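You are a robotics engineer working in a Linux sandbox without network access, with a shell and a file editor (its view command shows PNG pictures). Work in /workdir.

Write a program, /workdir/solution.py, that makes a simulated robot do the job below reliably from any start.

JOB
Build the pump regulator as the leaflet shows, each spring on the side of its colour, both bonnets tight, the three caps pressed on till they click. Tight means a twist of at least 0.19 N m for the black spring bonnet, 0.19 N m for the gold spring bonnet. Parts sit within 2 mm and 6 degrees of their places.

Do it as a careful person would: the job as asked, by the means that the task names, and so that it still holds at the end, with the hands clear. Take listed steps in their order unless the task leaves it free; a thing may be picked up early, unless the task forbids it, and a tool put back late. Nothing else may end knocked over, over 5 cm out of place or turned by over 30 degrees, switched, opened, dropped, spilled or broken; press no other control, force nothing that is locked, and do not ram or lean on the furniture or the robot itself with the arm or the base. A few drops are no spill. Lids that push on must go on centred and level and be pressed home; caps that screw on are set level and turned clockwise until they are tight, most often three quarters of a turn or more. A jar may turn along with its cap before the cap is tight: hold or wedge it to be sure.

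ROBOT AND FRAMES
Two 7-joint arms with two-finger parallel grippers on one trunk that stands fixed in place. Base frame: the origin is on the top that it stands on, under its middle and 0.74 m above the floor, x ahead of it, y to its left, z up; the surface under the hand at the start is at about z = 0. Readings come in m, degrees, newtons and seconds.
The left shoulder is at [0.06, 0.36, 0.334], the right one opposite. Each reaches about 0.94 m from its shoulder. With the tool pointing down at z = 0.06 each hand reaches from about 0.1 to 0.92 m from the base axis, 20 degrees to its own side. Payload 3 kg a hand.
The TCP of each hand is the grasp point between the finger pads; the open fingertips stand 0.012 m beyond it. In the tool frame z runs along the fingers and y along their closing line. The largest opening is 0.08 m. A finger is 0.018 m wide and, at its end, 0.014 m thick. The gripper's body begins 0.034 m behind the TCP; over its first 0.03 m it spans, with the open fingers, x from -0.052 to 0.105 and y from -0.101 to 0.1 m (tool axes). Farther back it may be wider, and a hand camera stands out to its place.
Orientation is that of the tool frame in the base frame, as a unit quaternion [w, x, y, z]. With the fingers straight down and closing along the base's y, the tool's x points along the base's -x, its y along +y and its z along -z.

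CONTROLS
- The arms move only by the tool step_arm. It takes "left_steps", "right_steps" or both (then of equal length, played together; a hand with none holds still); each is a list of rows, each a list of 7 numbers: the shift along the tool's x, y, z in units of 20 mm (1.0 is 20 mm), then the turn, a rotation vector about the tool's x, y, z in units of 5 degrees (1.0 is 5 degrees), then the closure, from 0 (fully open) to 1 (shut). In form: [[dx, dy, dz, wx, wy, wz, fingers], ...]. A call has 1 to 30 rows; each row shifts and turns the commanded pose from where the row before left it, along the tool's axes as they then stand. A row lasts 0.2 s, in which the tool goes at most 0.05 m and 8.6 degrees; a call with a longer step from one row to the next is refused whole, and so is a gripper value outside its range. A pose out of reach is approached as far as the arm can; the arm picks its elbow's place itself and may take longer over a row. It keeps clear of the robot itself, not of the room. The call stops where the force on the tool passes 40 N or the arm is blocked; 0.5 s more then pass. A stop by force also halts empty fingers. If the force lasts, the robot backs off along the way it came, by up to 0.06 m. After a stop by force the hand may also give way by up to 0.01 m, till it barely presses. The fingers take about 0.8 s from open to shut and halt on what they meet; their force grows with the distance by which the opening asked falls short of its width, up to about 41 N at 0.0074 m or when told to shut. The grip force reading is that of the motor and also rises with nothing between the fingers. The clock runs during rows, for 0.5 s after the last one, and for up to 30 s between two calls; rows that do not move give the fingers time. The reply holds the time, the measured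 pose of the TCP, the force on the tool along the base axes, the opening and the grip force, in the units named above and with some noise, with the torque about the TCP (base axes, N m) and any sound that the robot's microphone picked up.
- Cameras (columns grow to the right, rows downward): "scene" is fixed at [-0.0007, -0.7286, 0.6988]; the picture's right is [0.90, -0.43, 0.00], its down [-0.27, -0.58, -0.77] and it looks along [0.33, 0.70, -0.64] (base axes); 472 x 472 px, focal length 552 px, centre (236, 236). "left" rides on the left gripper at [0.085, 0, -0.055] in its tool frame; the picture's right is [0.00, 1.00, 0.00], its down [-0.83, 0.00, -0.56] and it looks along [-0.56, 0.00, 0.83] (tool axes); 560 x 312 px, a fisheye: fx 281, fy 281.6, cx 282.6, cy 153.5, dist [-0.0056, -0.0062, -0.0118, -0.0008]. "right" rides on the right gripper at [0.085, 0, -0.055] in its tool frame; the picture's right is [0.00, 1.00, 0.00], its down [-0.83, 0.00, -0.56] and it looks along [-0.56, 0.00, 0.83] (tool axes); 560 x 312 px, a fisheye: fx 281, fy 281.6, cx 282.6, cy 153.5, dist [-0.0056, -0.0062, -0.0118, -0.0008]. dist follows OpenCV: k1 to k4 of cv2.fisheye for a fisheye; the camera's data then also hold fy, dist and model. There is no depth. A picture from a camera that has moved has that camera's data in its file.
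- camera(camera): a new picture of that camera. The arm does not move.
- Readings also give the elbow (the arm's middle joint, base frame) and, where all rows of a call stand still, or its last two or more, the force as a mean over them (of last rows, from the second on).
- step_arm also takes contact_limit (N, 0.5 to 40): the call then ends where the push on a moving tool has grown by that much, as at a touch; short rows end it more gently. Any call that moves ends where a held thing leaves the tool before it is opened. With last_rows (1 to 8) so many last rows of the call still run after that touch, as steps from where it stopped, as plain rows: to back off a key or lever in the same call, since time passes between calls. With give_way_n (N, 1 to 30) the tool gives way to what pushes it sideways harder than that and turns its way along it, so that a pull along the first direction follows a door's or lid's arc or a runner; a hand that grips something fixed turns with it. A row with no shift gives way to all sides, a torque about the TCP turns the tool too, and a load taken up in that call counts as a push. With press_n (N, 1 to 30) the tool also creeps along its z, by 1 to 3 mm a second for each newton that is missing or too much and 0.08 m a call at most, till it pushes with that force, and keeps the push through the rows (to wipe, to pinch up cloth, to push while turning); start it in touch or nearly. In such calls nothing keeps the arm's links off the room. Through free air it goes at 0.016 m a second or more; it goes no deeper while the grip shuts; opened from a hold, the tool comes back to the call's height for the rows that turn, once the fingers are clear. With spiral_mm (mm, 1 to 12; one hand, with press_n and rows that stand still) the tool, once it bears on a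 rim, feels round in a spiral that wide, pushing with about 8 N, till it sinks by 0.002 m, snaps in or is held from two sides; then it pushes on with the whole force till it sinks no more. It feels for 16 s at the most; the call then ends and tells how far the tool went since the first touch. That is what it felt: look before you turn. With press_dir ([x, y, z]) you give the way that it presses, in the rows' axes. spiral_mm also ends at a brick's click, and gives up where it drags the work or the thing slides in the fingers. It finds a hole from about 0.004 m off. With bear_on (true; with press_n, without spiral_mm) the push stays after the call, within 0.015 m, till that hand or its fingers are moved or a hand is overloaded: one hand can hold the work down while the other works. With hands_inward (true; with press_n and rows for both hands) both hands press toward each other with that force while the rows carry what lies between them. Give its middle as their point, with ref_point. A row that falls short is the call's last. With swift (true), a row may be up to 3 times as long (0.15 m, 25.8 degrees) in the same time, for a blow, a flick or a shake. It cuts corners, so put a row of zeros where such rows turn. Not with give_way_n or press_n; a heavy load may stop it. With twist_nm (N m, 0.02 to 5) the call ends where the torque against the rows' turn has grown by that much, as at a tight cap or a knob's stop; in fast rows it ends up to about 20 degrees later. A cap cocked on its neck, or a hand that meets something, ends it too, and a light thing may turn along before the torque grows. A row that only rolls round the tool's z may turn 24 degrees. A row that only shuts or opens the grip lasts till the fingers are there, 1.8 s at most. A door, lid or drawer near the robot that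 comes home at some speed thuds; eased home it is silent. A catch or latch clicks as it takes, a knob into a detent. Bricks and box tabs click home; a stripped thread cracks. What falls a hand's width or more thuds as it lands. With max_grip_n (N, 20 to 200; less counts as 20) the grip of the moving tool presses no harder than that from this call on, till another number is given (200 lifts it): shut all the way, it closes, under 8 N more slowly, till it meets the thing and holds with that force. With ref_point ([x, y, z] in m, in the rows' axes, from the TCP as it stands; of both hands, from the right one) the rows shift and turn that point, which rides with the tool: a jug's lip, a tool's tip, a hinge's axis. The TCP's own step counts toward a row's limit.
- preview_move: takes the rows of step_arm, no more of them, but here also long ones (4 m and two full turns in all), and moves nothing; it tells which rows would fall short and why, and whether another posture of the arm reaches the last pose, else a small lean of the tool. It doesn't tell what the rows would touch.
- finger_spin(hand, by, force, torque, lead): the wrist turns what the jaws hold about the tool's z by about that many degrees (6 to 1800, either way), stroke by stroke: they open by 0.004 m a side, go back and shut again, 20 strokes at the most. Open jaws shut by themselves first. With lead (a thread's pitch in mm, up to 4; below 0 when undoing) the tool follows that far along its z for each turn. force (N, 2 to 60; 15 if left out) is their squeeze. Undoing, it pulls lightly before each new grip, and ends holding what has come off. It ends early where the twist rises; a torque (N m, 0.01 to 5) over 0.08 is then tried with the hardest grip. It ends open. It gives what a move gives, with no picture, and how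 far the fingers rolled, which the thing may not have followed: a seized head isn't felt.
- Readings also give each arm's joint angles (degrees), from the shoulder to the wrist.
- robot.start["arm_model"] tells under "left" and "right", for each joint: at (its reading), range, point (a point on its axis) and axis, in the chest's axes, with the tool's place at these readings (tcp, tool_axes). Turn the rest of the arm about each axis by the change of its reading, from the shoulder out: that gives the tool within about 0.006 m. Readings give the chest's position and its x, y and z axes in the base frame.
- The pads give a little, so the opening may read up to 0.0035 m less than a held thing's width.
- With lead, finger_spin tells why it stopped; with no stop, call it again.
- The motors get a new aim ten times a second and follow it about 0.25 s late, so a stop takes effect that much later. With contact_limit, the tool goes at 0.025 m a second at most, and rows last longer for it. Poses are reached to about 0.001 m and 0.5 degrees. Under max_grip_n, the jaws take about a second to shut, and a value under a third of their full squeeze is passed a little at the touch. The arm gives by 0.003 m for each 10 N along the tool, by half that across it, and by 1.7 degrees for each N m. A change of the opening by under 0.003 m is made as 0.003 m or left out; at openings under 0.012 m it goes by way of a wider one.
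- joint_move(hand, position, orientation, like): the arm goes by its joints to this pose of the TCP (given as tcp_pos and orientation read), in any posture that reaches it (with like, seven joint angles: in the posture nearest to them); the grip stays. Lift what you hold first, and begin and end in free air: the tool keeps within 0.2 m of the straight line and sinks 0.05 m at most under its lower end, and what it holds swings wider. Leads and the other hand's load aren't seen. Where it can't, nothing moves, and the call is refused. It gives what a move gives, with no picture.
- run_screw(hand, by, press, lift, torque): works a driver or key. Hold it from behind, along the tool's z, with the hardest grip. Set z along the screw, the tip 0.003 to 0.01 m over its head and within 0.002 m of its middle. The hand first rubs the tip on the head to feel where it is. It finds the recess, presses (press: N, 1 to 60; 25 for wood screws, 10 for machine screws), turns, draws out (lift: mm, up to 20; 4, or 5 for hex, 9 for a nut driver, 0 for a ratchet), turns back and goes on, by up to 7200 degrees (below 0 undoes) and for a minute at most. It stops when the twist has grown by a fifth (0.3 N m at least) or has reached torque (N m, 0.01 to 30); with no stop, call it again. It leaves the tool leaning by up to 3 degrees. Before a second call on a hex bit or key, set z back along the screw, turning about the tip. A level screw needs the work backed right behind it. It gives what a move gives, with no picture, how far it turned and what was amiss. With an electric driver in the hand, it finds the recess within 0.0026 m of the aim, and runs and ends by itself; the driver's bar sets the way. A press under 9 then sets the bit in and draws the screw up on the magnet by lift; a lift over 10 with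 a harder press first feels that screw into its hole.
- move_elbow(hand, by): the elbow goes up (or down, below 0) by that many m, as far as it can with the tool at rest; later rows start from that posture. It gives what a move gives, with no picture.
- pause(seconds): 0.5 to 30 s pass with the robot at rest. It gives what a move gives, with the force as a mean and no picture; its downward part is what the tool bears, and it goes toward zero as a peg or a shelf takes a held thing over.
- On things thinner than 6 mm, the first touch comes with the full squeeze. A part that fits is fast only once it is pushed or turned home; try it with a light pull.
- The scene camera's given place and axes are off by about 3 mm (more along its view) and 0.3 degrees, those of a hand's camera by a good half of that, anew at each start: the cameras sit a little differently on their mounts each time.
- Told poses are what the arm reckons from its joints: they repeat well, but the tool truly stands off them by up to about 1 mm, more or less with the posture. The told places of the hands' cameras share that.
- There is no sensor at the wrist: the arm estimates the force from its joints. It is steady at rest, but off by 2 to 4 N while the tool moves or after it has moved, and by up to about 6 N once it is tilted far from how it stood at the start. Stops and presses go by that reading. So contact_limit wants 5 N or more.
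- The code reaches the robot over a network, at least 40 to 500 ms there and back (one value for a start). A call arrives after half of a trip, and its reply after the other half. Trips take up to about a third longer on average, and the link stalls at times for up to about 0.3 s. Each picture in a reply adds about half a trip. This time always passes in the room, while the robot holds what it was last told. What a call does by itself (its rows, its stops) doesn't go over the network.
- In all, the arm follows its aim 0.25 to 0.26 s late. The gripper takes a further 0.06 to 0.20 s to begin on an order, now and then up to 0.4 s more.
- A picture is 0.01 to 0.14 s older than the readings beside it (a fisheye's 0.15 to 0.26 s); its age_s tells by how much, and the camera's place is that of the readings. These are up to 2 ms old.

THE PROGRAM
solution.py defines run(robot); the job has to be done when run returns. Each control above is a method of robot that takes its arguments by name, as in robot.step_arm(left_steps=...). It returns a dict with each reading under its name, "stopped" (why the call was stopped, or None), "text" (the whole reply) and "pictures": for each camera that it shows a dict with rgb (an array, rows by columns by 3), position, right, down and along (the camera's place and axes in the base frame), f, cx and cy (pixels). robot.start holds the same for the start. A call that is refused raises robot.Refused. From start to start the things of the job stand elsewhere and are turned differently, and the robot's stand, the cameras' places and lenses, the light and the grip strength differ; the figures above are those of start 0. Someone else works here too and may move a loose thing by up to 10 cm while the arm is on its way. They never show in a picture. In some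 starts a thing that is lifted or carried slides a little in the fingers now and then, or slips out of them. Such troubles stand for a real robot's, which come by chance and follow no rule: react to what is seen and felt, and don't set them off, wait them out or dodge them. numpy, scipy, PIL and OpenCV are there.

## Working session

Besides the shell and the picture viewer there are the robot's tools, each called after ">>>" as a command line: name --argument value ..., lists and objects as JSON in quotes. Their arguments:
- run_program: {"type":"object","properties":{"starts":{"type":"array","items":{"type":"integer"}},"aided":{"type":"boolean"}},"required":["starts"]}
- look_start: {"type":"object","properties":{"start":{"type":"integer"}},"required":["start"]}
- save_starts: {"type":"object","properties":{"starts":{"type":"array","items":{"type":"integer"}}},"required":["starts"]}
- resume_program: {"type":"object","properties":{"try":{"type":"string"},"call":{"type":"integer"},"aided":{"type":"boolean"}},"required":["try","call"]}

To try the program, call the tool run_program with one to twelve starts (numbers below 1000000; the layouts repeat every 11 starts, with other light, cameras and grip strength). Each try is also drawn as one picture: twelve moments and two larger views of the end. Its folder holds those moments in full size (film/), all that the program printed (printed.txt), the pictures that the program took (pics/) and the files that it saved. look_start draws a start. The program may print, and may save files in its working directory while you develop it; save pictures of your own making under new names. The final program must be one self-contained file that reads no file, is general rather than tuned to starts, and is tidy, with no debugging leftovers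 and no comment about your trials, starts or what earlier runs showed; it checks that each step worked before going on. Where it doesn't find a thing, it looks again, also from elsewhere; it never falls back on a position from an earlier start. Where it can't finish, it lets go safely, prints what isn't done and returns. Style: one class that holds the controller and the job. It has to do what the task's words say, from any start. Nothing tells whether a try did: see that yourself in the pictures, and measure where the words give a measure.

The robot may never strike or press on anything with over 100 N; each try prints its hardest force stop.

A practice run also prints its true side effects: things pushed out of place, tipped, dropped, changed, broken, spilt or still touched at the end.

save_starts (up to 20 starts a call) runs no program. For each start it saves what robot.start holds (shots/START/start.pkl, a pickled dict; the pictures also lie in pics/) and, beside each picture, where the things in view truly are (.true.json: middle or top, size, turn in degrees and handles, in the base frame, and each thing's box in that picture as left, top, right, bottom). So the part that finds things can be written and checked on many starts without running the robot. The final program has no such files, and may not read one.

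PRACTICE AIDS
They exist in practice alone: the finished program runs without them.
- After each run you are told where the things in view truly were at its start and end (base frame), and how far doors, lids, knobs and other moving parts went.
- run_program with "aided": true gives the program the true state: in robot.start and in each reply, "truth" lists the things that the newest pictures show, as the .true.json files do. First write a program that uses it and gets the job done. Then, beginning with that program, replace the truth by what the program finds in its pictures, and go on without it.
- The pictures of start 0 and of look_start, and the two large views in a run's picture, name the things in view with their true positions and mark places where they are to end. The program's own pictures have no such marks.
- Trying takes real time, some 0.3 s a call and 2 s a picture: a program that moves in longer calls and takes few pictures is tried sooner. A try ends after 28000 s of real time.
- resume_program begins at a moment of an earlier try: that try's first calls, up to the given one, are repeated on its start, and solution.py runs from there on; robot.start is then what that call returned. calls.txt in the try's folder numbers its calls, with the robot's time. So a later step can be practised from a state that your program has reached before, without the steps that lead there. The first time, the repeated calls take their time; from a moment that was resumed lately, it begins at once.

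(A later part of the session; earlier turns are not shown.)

>>> run_program --starts '[185,186,187,188,189,190,191,192,193,194,195,196]'

```text
start 185: the program ran to its end; ended at 1199 s after 613 calls; force stops 0; side effects: none; picture: runs/075_start185/film.png
truly, at the start (base frame, m): pressure spool middle [0.173, -0.227, 0.033], turned -76.0 degrees; spring seat middle [0.114, 0.199, 0.008], turned -68.0 degrees; red regulator spring middle [0.159, -0.062, 0.018], turned -148.0 degrees; spring guide middle [0.13, -0.151, 0.011], turned 72.0 degrees; flow spool middle [0.379, 0.071, 0.027], turned 73.0 degrees; spring seat middle [0.277, -0.261, 0.008], turned 24.0 degrees; green regulator spring middle [0.252, 0.025, 0.018], turned 27.0 degrees; spring guide middle [0.309, 0.058, 0.011], turned -119.0 degrees; damping jet middle [0.379, -0.05, 0.009], turned -115.0 degrees; black spring bonnet middle [0.452, -0.343, 0.017], turned 59.0 degrees; red tamper cap middle [0.161, 0.177, 0.009], turned 148.0 degrees; gold spring bonnet middle [0.424, 0.233, 0.019], turned 97.0 degrees; green tamper cap middle [0.113, -0.081, 0.009], turned 158.0 degrees; jet cap middle [0.421, 0.029, 0.012], turned -164.0 degrees; regulator leaflet middle [0.574, -0.039, 0.133], turned -88.0 degrees; left spool carrier middle [0.185, -0.275, 0.009], turned -76.0 degrees
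truly, at the end (base frame, m): black spring bonnet middle [0.32, -0.022, 0.109], turned -136.0 degrees; red tamper cap middle [0.32, -0.022, 0.148], turned 17.0 degrees; gold spring bonnet middle [0.32, -0.118, 0.109], turned 151.0 degrees; green tamper cap middle [0.32, -0.118, 0.148], turned -12.0 degrees; jet cap middle [0.32, -0.07, 0.071], turned -151.0 degrees; valve coil middle [0.364, -0.96, 0.022], turned -90.0 degrees

start 186: the program ran to its end; ended at 1146 s after 619 calls; force stops 0; side effects: none; picture: runs/075_start186/film.png
truly, at the start (base frame, m): pressure spool middle [0.249, 0.015, 0.033], turned -104.0 degrees; red regulator spring middle [0.335, -0.071, 0.018], turned -73.0 degrees; spring guide middle [0.192, 0.12, 0.011], turned -51.0 degrees; flow spool middle [0.296, 0.329, 0.027], turned 151.0 degrees; spring seat middle [0.345, -0.357, 0.008], turned 9.0 degrees; green regulator spring middle [0.279, 0.476, 0.018], turned -141.0 degrees; spring guide middle [0.38, 0.091, 0.011], turned 5.0 degrees; damping jet middle [0.15, 0.236, 0.009], turned -158.0 degrees; black spring bonnet middle [0.39, -0.034, 0.017], turned -83.0 degrees; gold spring bonnet middle [0.358, 0.425, 0.019], turned 152.0 degrees; green tamper cap middle [0.375, -0.163, 0.009], turned 2.0 degrees; jet cap middle [0.394, 0.222, 0.012], turned -16.0 degrees; regulator leaflet middle [0.577, 0.132, 0.133], turned -91.0 degrees; right spool carrier middle [0.23, 0.32, 0.009], turned -90.0 degrees; left spool carrier middle [0.236, -0.033, 0.009], turned -104.0 degrees
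truly, at the end (base frame, m): black spring bonnet middle [0.32, 0.128, 0.109], turned -46.0 degrees; red tamper cap middle [0.32, 0.128, 0.148], turned -180.0 degrees; gold spring bonnet middle [0.32, 0.032, 0.109], turned 50.0 degrees; green tamper cap middle [0.32, 0.032, 0.148], turned 1.0 degrees; jet cap middle [0.32, 0.08, 0.071], turned -15.0 degrees; valve coil middle [0.364, -0.81, 0.022], turned -90.0 degrees; valve coil middle [0.364, -0.885, 0.022], turned -90.0 degrees; valve coil middle [0.364, -0.96, 0.022], turned -90.0 degrees

start 187: the program ran to its end; ended at 1395 s after 734 calls; force stops 1, the hardest at 51 N; side effects: none; picture: runs/075_start187/film.png
truly, at the start (base frame, m): pressure spool middle [0.358, -0.251, 0.033], turned -116.0 degrees; red regulator spring middle [0.407, -0.116, 0.018], turned -119.0 degrees; spring guide middle [0.38, -0.009, 0.011], turned 116.0 degrees; spring seat middle [0.384, -0.433, 0.008], turned -42.0 degrees; green regulator spring middle [0.345, 0.261, 0.018], turned -58.0 degrees; spring guide middle [0.511, 0.268, 0.011], turned -91.0 degrees; black spring bonnet middle [0.281, -0.265, 0.018], turned -162.0 degrees; red tamper cap middle [0.283, 0.082, 0.009], turned 28.0 degrees; gold spring bonnet middle [0.208, 0.021, 0.019], turned 168.0 degrees; green tamper cap middle [0.257, -0.073, 0.009], turned -119.0 degrees; jet cap middle [0.304, 0.132, 0.012], turned 30.0 degrees; left spool carrier middle [0.336, -0.295, 0.009], turned -116.0 degrees; regulator leaflet middle [0.578, -0.131, 0.133], turned -92.0 degrees
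truly, at the end (base frame, m): black spring bonnet middle [0.32, -0.022, 0.109], turned 93.0 degrees; red tamper cap middle [0.32, -0.022, 0.148], turned -122.0 degrees; gold spring bonnet middle [0.32, -0.118, 0.109], turned -29.0 degrees; green tamper cap middle [0.32, -0.118, 0.148], turned 60.0 degrees; jet cap middle [0.32, -0.07, 0.071], turned 11.0 degrees; valve coil middle [0.364, -0.96, 0.022], turned -90.0 degrees

start 188: the program ran to its end; ended at 1231 s after 645 calls; force stops 1, the hardest at 40 N; side effects: none; picture: runs/075_start188/film.png
truly, at the start (base frame, m): pressure spool middle [0.254, -0.275, 0.033], turned -102.0 degrees; red regulator spring middle [0.09, -0.102, 0.018], turned -136.0 degrees; spring guide middle [0.137, -0.095, 0.011], turned -70.0 degrees; flow spool middle [0.385, -0.065, 0.027], turned 112.0 degrees; spring seat middle [0.371, -0.368, 0.008], turned 28.0 degrees; green regulator spring middle [0.311, 0.34, 0.018], turned -76.0 degrees; spring guide middle [0.249, -0.165, 0.011], turned -31.0 degrees; damping jet middle [0.222, -0.125, 0.009], turned -103.0 degrees; black spring bonnet middle [0.485, -0.312, 0.017], turned -33.0 degrees; gold spring bonnet middle [0.245, -0.017, 0.019], turned 78.0 degrees; green tamper cap middle [0.102, -0.209, 0.009], turned 111.0 degrees; jet cap middle [0.165, 0.067, 0.012], turned -22.0 degrees; regulator leaflet middle [0.534, -0.001, 0.133], turned -92.0 degrees; left spool carrier middle [0.243, -0.324, 0.009], turned -102.0 degrees; right spool carrier middle [0.23, 0.17, 0.009], turned -90.0 degrees
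truly, at the end (base frame, m): black spring bonnet middle [0.32, -0.022, 0.109], turned 77.0 degrees; red tamper cap middle [0.32, -0.022, 0.148], turned -56.0 degrees; gold spring bonnet middle [0.32, -0.118, 0.109], turned -13.0 degrees; green tamper cap middle [0.32, -0.118, 0.148], turned -159.0 degrees; jet cap middle [0.32, -0.07, 0.071], turned -92.0 degrees; valve coil middle [0.364, -0.96, 0.022], turned -90.0 degrees

start 189: the program ran to its end; ended at 1437 s after 687 calls; force stops 1, the hardest at 40 N; side effects: none; picture: runs/075_start189/film.png
truly, at the start (base frame, m): pressure spool middle [0.23, -0.06, 0.033], turned -90.0 degrees; spring seat middle [0.088, 0.141, 0.008], turned 130.0 degrees; red regulator spring middle [0.285, -0.187, 0.018], turned -39.0 degrees; spring guide middle [0.424, -0.199, 0.011], turned 77.0 degrees; flow spool middle [0.084, 0.208, 0.027], turned -162.0 degrees; spring seat middle [0.205, 0.194, 0.008], turned -112.0 degrees; green regulator spring middle [0.198, 0.535, 0.018], turned 116.0 degrees; spring guide middle [0.382, 0.195, 0.011], turned 126.0 degrees; damping jet middle [0.263, 0.042, 0.009], turned 145.0 degrees; black spring bonnet middle [0.328, -0.052, 0.017], turned -137.0 degrees; red tamper cap middle [0.023, 0.205, 0.009], turned 101.0 degrees; gold spring bonnet middle [0.411, 0.423, 0.019], turned -17.0 degrees; green tamper cap middle [0.256, 0.193, 0.009], turned 107.0 degrees; jet cap middle [0.133, 0.244, 0.012], turned -94.0 degrees; regulator leaflet middle [0.564, 0.136, 0.133], turned -92.0 degrees; left spool carrier middle [0.23, -0.11, 0.009], turned -90.0 degrees
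truly, at the end (base frame, m): spring seat middle [0.32, 0.082, 0.086], turned -117.0 degrees; green regulator spring middle [0.32, 0.082, 0.105], turned 98.0 degrees; spring guide middle [0.32, 0.083, 0.122], turned -63.0 degrees; black spring bonnet middle [0.32, 0.178, 0.109], turned -160.0 degrees; red tamper cap middle [0.32, 0.178, 0.148], turned 11.0 degrees; gold spring bonnet middle [0.32, 0.082, 0.109], turned 33.0 degrees; green tamper cap middle [0.32, 0.082, 0.148], turned -153.0 degrees; jet cap middle [0.32, 0.13, 0.071], turned 167.0 degrees; valve coil middle [0.363, -0.835, 0.022], turned -90.0 degrees; valve coil middle [0.363, -0.76, 0.022], turned -90.0 degrees; valve coil middle [0.363, -0.91, 0.022], turned -90.0 degrees

start 190: the program ran to its end; ended at 1325 s after 685 calls; force stops 0; side effects: none; picture: runs/075_start190/film.png
truly, at the start (base frame, m): pressure spool middle [0.259, -0.068, 0.033], turned -85.0 degrees; spring seat middle [0.228, 0.122, 0.008], turned -83.0 degrees; red regulator spring middle [0.41, -0.045, 0.018], turned 111.0 degrees; spring guide middle [0.323, -0.289, 0.011], turned 54.0 degrees; flow spool middle [0.296, 0.258, 0.027], turned 115.0 degrees; spring seat middle [0.202, -0.202, 0.008], turned -116.0 degrees; green regulator spring middle [0.176, 0.069, 0.018], turned -104.0 degrees; spring guide middle [0.478, 0.278, 0.011], turned 43.0 degrees; damping jet middle [0.155, 0.019, 0.009], turned -60.0 degrees; black spring bonnet middle [0.401, -0.235, 0.017], turned -135.0 degrees; red tamper cap middle [0.368, 0.312, 0.009], turned 65.0 degrees; gold spring bonnet middle [0.094, 0.179, 0.019], turned -101.0 degrees; green tamper cap middle [0.195, -0.09, 0.009],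 turned 111.0 degrees; jet cap middle [0.118, 0.008, 0.012], turned 10.0 degrees; regulator leaflet middle [0.56, 0.029, 0.133], turned -91.0 degrees; left spool carrier middle [0.263, -0.118, 0.009], turned -85.0 degrees
truly, at the end (base frame, m): black spring bonnet middle [0.32, 0.178, 0.109], turned -148.0 degrees; red tamper cap middle [0.32, 0.178, 0.148], turned 45.0 degrees; gold spring bonnet middle [0.32, 0.082, 0.109], turned -33.0 degrees; green tamper cap middle [0.32, 0.082, 0.148], turned 110.0 degrees; jet cap middle [0.32, 0.13, 0.071], turned 90.0 degrees; valve coil middle [0.364, -0.835, 0.022], turned -90.0 degrees; valve coil middle [0.364, -0.76, 0.022], turned -90.0 degrees; valve coil middle [0.364, -0.91, 0.022], turned -90.0 degrees

start 191: the program ran to its end; ended at 1414 s after 659 calls; force stops 0; side effects: none; picture: runs/075_start191/film.png
truly, at the start (base frame, m): pressure spool middle [0.203, -0.002, 0.033], turned -90.0 degrees; spring seat middle [0.303, 0.368, 0.008], turned 18.0 degrees; spring guide middle [0.268, 0.166, 0.011], turned 136.0 degrees; flow spool middle [0.237, 0.241, 0.027], turned -42.0 degrees; spring seat middle [0.428, -0.083, 0.008], turned -8.0 degrees; green regulator spring middle [0.192, 0.132, 0.018], turned 108.0 degrees; spring guide middle [0.363, 0.429, 0.011], turned 151.0 degrees; damping jet middle [0.227, -0.154, 0.009], turned 170.0 degrees; black spring bonnet middle [0.34, -0.022, 0.017], turned -7.0 degrees; red tamper cap middle [0.307, 0.252, 0.009], turned -89.0 degrees; gold spring bonnet middle [0.158, 0.222, 0.019], turned 137.0 degrees; green tamper cap middle [0.212, 0.082, 0.009], turned -112.0 degrees; regulator leaflet middle [0.567, 0.161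, 0.133], turned -90.0 degrees; right spool carrier middle [0.23, 0.37, 0.009], turned -90.0 degrees
truly, at the end (base frame, m): spring seat middle [0.32, 0.082, 0.086], turned 121.0 degrees; spring guide middle [0.319, 0.082, 0.122], turned 96.0 degrees; green regulator spring middle [0.319, 0.082, 0.105], turned -34.0 degrees; black spring bonnet middle [0.32, 0.178, 0.109], turned -94.0 degrees; red tamper cap middle [0.32, 0.178, 0.148], turned 21.0 degrees; gold spring bonnet middle [0.32, 0.082, 0.109], turned -17.0 degrees; green tamper cap middle [0.32, 0.082, 0.148], turned -122.0 degrees; jet cap middle [0.32, 0.13, 0.071], turned -140.0 degrees; valve coil middle [0.364, -0.835, 0.022], turned -90.0 degrees; valve coil middle [0.364, -0.76, 0.022], turned -90.0 degrees; valve coil middle [0.364, -0.91, 0.022], turned -90.0 degrees

start 192: the program ran to its end; ended at 1272 s after 638 calls; force stops 0; side effects: none; picture: runs/075_start192/film.png
truly, at the start (base frame, m): pressure spool middle [0.098, -0.094, 0.033], turned -92.0 degrees; spring seat middle [0.212, 0.038, 0.008], turned 122.0 degrees; red regulator spring middle [0.208, 0.094, 0.018], turned -122.0 degrees; spring guide middle [0.246, -0.24, 0.011], turned -9.0 degrees; flow spool middle [0.434, 0.412, 0.027], turned -11.0 degrees; spring seat middle [0.02, -0.116, 0.008], turned -58.0 degrees; spring guide middle [0.129, 0.032, 0.011], turned 46.0 degrees; damping jet middle [0.068, 0.116, 0.009], turned 5.0 degrees; black spring bonnet middle [0.446, -0.382, 0.017], turned 49.0 degrees; red tamper cap middle [0.377, 0.358, 0.009], turned -30.0 degrees; gold spring bonnet middle [0.363, 0.21, 0.019], turned -112.0 degrees; green tamper cap middle [0.319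, -0.093, 0.009], turned -54.0 degrees; jet cap middle [0.389, 0.004, 0.012], turned -16.0 degrees; regulator leaflet middle [0.568, 0.018, 0.133], turned -89.0 degrees
truly, at the end (base frame, m): black spring bonnet middle [0.32, 0.078, 0.109], turned -10.0 degrees; red tamper cap middle [0.32, 0.078, 0.148], turned -10.0 degrees; gold spring bonnet middle [0.32, -0.018, 0.109], turned -1.0 degrees; green tamper cap middle [0.32, -0.018, 0.148], turned -146.0 degrees; jet cap middle [0.32, 0.03, 0.071], turned -7.0 degrees; valve coil middle [0.364, -0.86, 0.022], turned -90.0 degrees; valve coil middle [0.364, -0.935, 0.022], turned -90.0 degrees

start 193: the program ran to its end; ended at 1437 s after 772 calls; force stops 0; side effects: none; picture: runs/075_start193/film.png
truly, at the start (base frame, m): pressure spool middle [0.245, -0.032, 0.033], turned -94.0 degrees; spring seat middle [0.245, 0.04, 0.008], turned 128.0 degrees; red regulator spring middle [0.473, -0.225, 0.018], turned -39.0 degrees; spring guide middle [0.296, -0.159, 0.011], turned -157.0 degrees; flow spool middle [0.222, 0.106, 0.027], turned -44.0 degrees; spring seat middle [0.186, -0.046, 0.008], turned -168.0 degrees; green regulator spring middle [0.426, 0.322, 0.018], turned 107.0 degrees; spring guide middle [0.291, 0.502, 0.011], turned -124.0 degrees; damping jet middle [0.241, 0.15, 0.009], turned 180.0 degrees; black spring bonnet middle [0.338, -0.091, 0.017], turned 161.0 degrees; red tamper cap middle [0.408, 0.48, 0.009], turned -161.0 degrees; gold spring bonnet middle [0.4, 0.098, 0.019], turned 67.0 degrees; jet cap middle [0.206, -0.247, 0.012], turned 58.0 degrees; regulator leaflet middle [0.571, 0.184, 0.133], turned -91.0 degrees; left spool carrier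 middle [0.241, -0.081, 0.009], turned -94.0 degrees
truly, at the end (base frame, m): red tamper cap middle [0.32, 0.178, 0.148], turned 87.0 degrees; valve coil middle [0.363, -0.835, 0.022], turned -90.0 degrees; valve coil middle [0.363, -0.76, 0.022], turned -90.0 degrees; valve coil middle [0.363, -0.91, 0.022], turned -90.0 degrees

start 194: the program ran to its end; ended at 1382 s after 764 calls; force stops 0; side effects: none; picture: runs/075_start194/film.png
truly, at the start (base frame, m): spring seat middle [0.419, 0.396, 0.008], turned -8.0 degrees; red regulator spring middle [0.428, 0.023, 0.018], turned 9.0 degrees; spring guide middle [0.312, -0.173, 0.011], turned 123.0 degrees; flow spool middle [0.383, 0.268, 0.027], turned 20.0 degrees; spring seat middle [0.242, 0.085, 0.008], turned -138.0 degrees; green regulator spring middle [0.261, 0.174, 0.018], turned 70.0 degrees; damping jet middle [0.315, 0.008, 0.009], turned 29.0 degrees; black spring bonnet middle [0.133, -0.067, 0.017], turned 66.0 degrees; red tamper cap middle [0.401, 0.345, 0.009], turned 13.0 degrees; gold spring bonnet middle [0.087, 0.155, 0.019], turned 158.0 degrees; green tamper cap middle [0.411, 0.154, 0.009], turned 113.0 degrees; regulator leaflet middle [0.574, 0.056, 0.133], turned -88.0 degrees; right spool carrier middle [0.23, 0.37, 0.009], turned -90.0 degrees
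truly, at the end (base frame, m): black spring bonnet middle [0.32, 0.178, 0.109], turned -100.0 degrees; red tamper cap middle [0.32, 0.178, 0.148], turned 132.0 degrees; gold spring bonnet middle [0.32, 0.082, 0.109], turned -20.0 degrees; green tamper cap middle [0.32, 0.082, 0.148], turned -47.0 degrees; jet cap middle [0.32, 0.13, 0.071], turned -65.0 degrees; valve coil middle [0.364, -0.835, 0.022], turned -90.0 degrees; valve coil middle [0.364, -0.76, 0.022], turned -90.0 degrees; valve coil middle [0.364, -0.91, 0.022], turned -90.0 degrees

start 195: the program ran to its end; ended at 1170 s after 608 calls; force stops 0; side effects: none; picture: runs/075_start195/film.png
truly, at the start (base frame, m): pressure spool middle [0.225, -0.211, 0.033], turned -83.0 degrees; spring seat middle [0.376, 0.257, 0.008], turned 117.0 degrees; red regulator spring middle [0.345, -0.161, 0.018], turned 70.0 degrees; spring guide middle [0.357, -0.355, 0.011], turned 172.0 degrees; flow spool middle [0.316, 0.276, 0.027], turned -5.0 degrees; spring seat middle [0.399, 0.053, 0.008], turned 66.0 degrees; green regulator spring middle [0.335, 0.159, 0.018], turned 35.0 degrees; spring guide middle [0.168, 0.147, 0.011], turned 124.0 degrees; damping jet middle [0.209, 0.107, 0.009], turned -105.0 degrees; black spring bonnet middle [0.399, 0.134, 0.017], turned -104.0 degrees; red tamper cap middle [0.229, 0.147, 0.009], turned -116.0 degrees; gold spring bonnet middle [0.237, 0.007, 0.019], turned -105.0 degrees; green tamper cap middle [0.376, -0.245, 0.009], turned -94.0 degrees; jet cap middle [0.171, -0.02, 0.012], turned 14.0 degrees; regulator leaflet middle [0.567, 0.135, 0.133], turned -94.0 degrees; left spool carrier middle [0.231, -0.261, 0.009],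 turned -83.0 degrees
truly, at the end (base frame, m): black spring bonnet middle [0.32, 0.078, 0.109], turned 140.0 degrees; red tamper cap middle [0.32, 0.078, 0.148], turned -117.0 degrees; gold spring bonnet middle [0.32, -0.018, 0.109], turned -137.0 degrees; green tamper cap middle [0.32, -0.018, 0.148], turned -94.0 degrees; jet cap middle [0.32, 0.03, 0.071], turned -146.0 degrees; valve coil middle [0.364, -0.86, 0.022], turned -90.0 degrees; valve coil middle [0.364, -0.935, 0.022], turned -90.0 degrees

start 196: the program ran to its end; ended at 1248 s after 592 calls; force stops 0; side effects: none; picture: runs/075_start196/film.png
truly, at the start (base frame, m): pressure spool middle [0.173, -0.227, 0.033], turned -76.0 degrees; spring seat middle [0.114, 0.199, 0.008], turned -68.0 degrees; red regulator spring middle [0.159, -0.062, 0.018], turned -148.0 degrees; spring guide middle [0.13, -0.151, 0.011], turned 72.0 degrees; flow spool middle [0.379, 0.071, 0.027], turned 73.0 degrees; spring seat middle [0.277, -0.261, 0.008], turned 24.0 degrees; green regulator spring middle [0.252, 0.025, 0.018], turned 27.0 degrees; spring guide middle [0.309, 0.058, 0.011], turned -119.0 degrees; damping jet middle [0.379, -0.05, 0.009], turned -115.0 degrees; black spring bonnet middle [0.452, -0.343, 0.017], turned 59.0 degrees; red tamper cap middle [0.161, 0.177, 0.009], turned 148.0 degrees; gold spring bonnet middle [0.424, 0.233, 0.019], turned 97.0 degrees; green tamper cap middle [0.113, -0.081, 0.009], turned 158.0 degrees; jet cap middle [0.421, 0.029, 0.012], turned -164.0 degrees; regulator leaflet middle [0.574, -0.039, 0.133], turned -88.0 degrees
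truly, at the end (base frame, m): black spring bonnet middle [0.32, -0.022, 0.109], turned 41.0 degrees; red tamper cap middle [0.32, -0.022, 0.148], turned 9.0 degrees; gold spring bonnet middle [0.32, -0.118, 0.109], turned 146.0 degrees; green tamper cap middle [0.32, -0.118, 0.148], turned -2.0 degrees; jet cap middle [0.32, -0.07, 0.071], turned -153.0 degrees; valve coil middle [0.364, -0.96, 0.022], turned -90.0 degrees
```

```bash
cd /workdir && for d in runs/075_start*; do echo "$d: [$(cat $d/printed.txt)]"; done; cat dev/ends.py; python3 dev/ends.py 075; tail -25 runs/075_start193/calls.txt; ls runs/075_start193/film runs/075_start193/pics | tail -24
```

```text
runs/075_start185: []
runs/075_start186: []
runs/075_start187: []
runs/075_start188: []
runs/075_start189: []
runs/075_start190: []
runs/075_start191: []
runs/075_start192: []
runs/075_start193: []
runs/075_start194: []
runs/075_start195: []
runs/075_start196: []
import sys, glob, cv2, numpy as np, os
ims = []
for run in sorted(glob.glob(f'/workdir/runs/{sys.argv[1]}_start*'), key=lambda r: int(r.split('start')[1])):
    last = sorted(glob.glob(run + '/pics/*.png'), key=lambda p: int(os.path.basename(p).split('_')[0]))[-1]
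    im = cv2.imread(last)[:, 80:480].copy()
    cv2.putText(im, run.split('start')[1] + ' ' + os.path.basename(last), (5, 300), 0, 0.6, (0, 0, 255), 2)
    ims.append(im)
    print(os.path.basename(run), repr(open(run + '/printed.txt').read()))
while len(ims) % 4: ims.append(np.zeros_like(ims[0]))
cv2.imwrite('/tmp/a.png', np.vstack([np.hstack(ims[k:k + 4]) for k in range(0, len(ims), 4)]))
075_start185 ''
075_start186 ''
075_start187 ''
075_start188 ''
075_start189 ''
075_start190 ''
075_start191 ''
075_start192 ''
075_start193 ''
075_start194 ''
075_start195 ''
075_start196 ''
748 1395.7 s step_arm
749 1397.5 s step_arm
750 1397.6 s preview_move
751 1404.2 s step_arm
752 1407.5 s step_arm
753 1408.6 s pause
754 1408.7 s camera
755 1410.3 s step_arm
756 1411.0 s step_arm
757 1411.8 s step_arm
758 1413.4 s step_arm
759 1416.7 s step_arm
760 1418.9 s step_arm
761 1421.0 s step_arm
762 1422.8 s step_arm
763 1423.8 s step_arm
764 1424.9 s step_arm
765 1426.1 s step_arm
766 1426.1 s preview_move
767 1427.5 s step_arm
768 1428.6 s pause
769 1428.6 s camera
770 1428.8 s preview_move
771 1434.3 s step_arm
772 1437.4 s joint_move
704_left.json
704_left.png
723_left.json
723_left.png
729_left.json
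729_left.png
749_right.json
749_right.png
753_right.json
753_right.png
761_right.json
761_right.png
776_right.json
776_right.png
781_right.json
781_right.png
798_right.json
798_right.png
804_right.json
804_right.png
812_right.json
812_right.png
827_right.json
827_right.png
```

View /tmp/a.png

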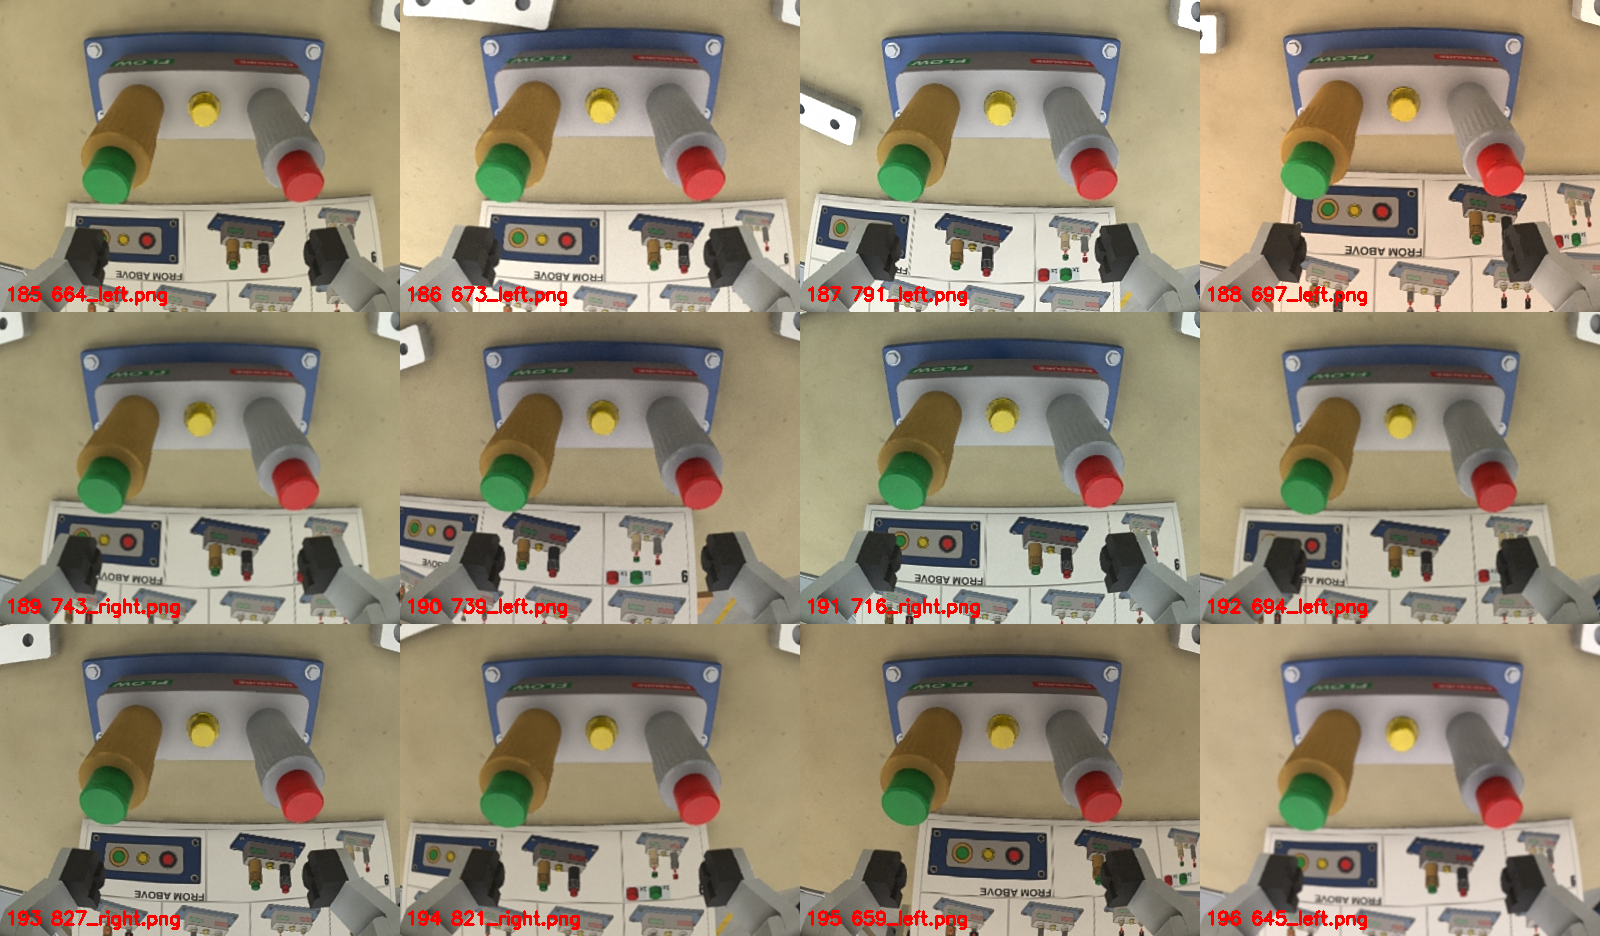

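View /workdir/runs/075_start193/film.png

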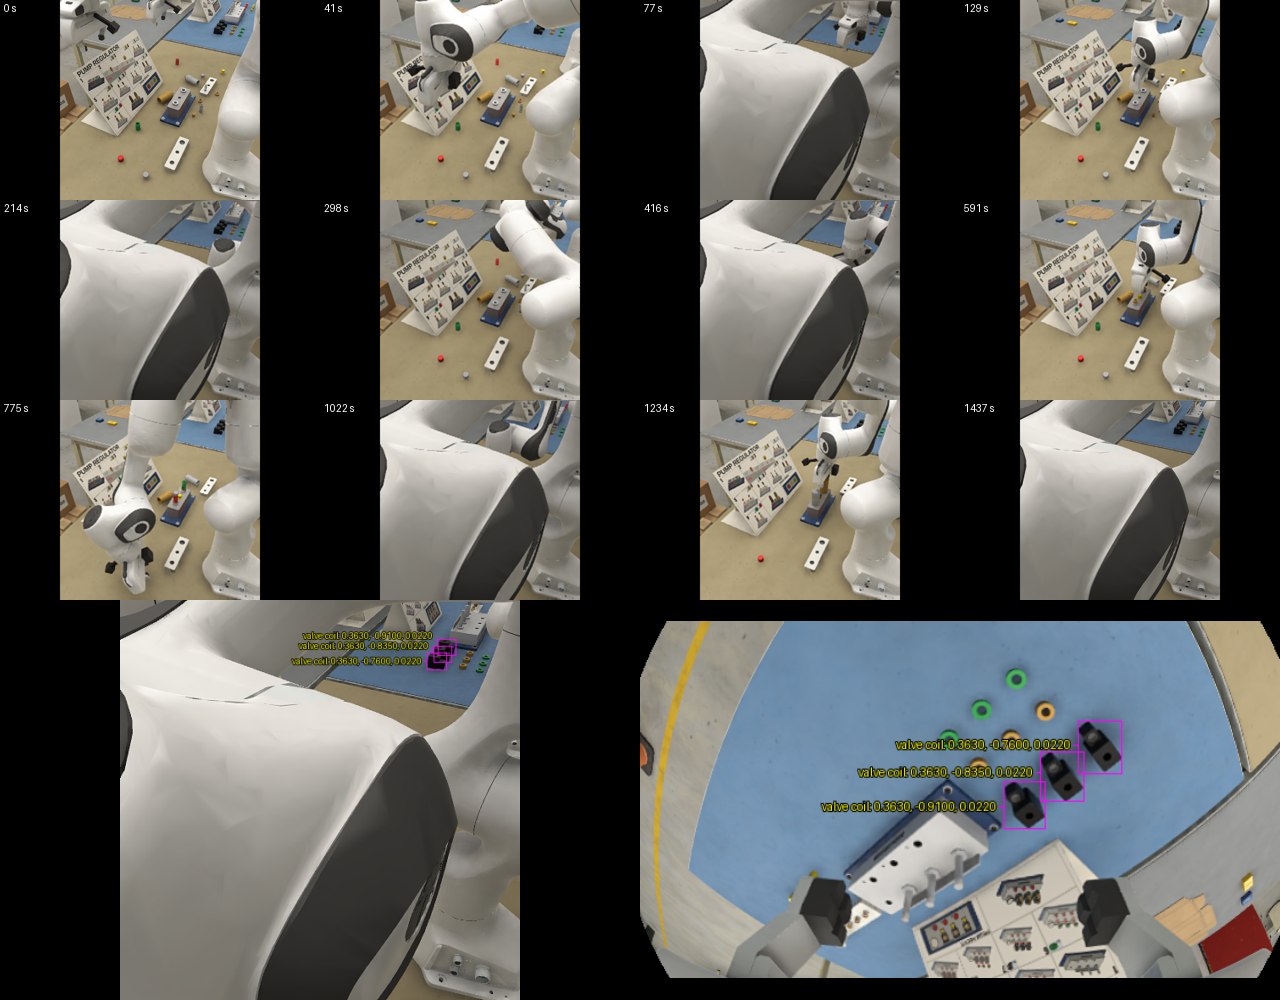

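```bash
cd /workdir && md5sum solution.py runs/075_start185/solution.py && grep -n "robot.pause" solution.py && grep -n "#" solution.py | wc -l && grep -n -i "start [0-9]\|trial\|debug\|pickle\|open(" solution.py; grep -c "^class " solution.py; python3 - <<'EOF'
import glob
for d in sorted(glob.glob('/workdir/runs/075_start*')):
    c = [l.split() for l in open(d + '/calls.txt')]
    slips = [c[i][1] for i in range(1, len(c) - 1) if c[i][3] == 'pause' and c[i + 1][3] != 'camera']
    print(d[-3:], 'slip pauses', len(slips), slips, 'spins', sum(x[3] == 'finger_spin' for x in c))
EOF
```

```text
377eee07167da3012f63eabd24310fbf  solution.py
377eee07167da3012f63eabd24310fbf  runs/075_start185/solution.py
412:            self.now = dict(self.robot.pause(seconds=1.5), stopped=reply['stopped'])
788:        self.note(self.robot.pause(seconds=0.5))
34
1
185 slip pauses 0 [] spins 4
186 slip pauses 0 [] spins 4
187 slip pauses 2 ['518.7', '867.2'] spins 4
188 slip pauses 0 [] spins 4
189 slip pauses 0 [] spins 5
190 slip pauses 2 ['551.9', '993.6'] spins 4
191 slip pauses 1 ['226.0'] spins 4
192 slip pauses 0 [] spins 4
193 slip pauses 0 [] spins 5
194 slip pauses 1 ['624.4'] spins 5
195 slip pauses 0 [] spins 4
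196 slip pauses 0 [] spins 4
```

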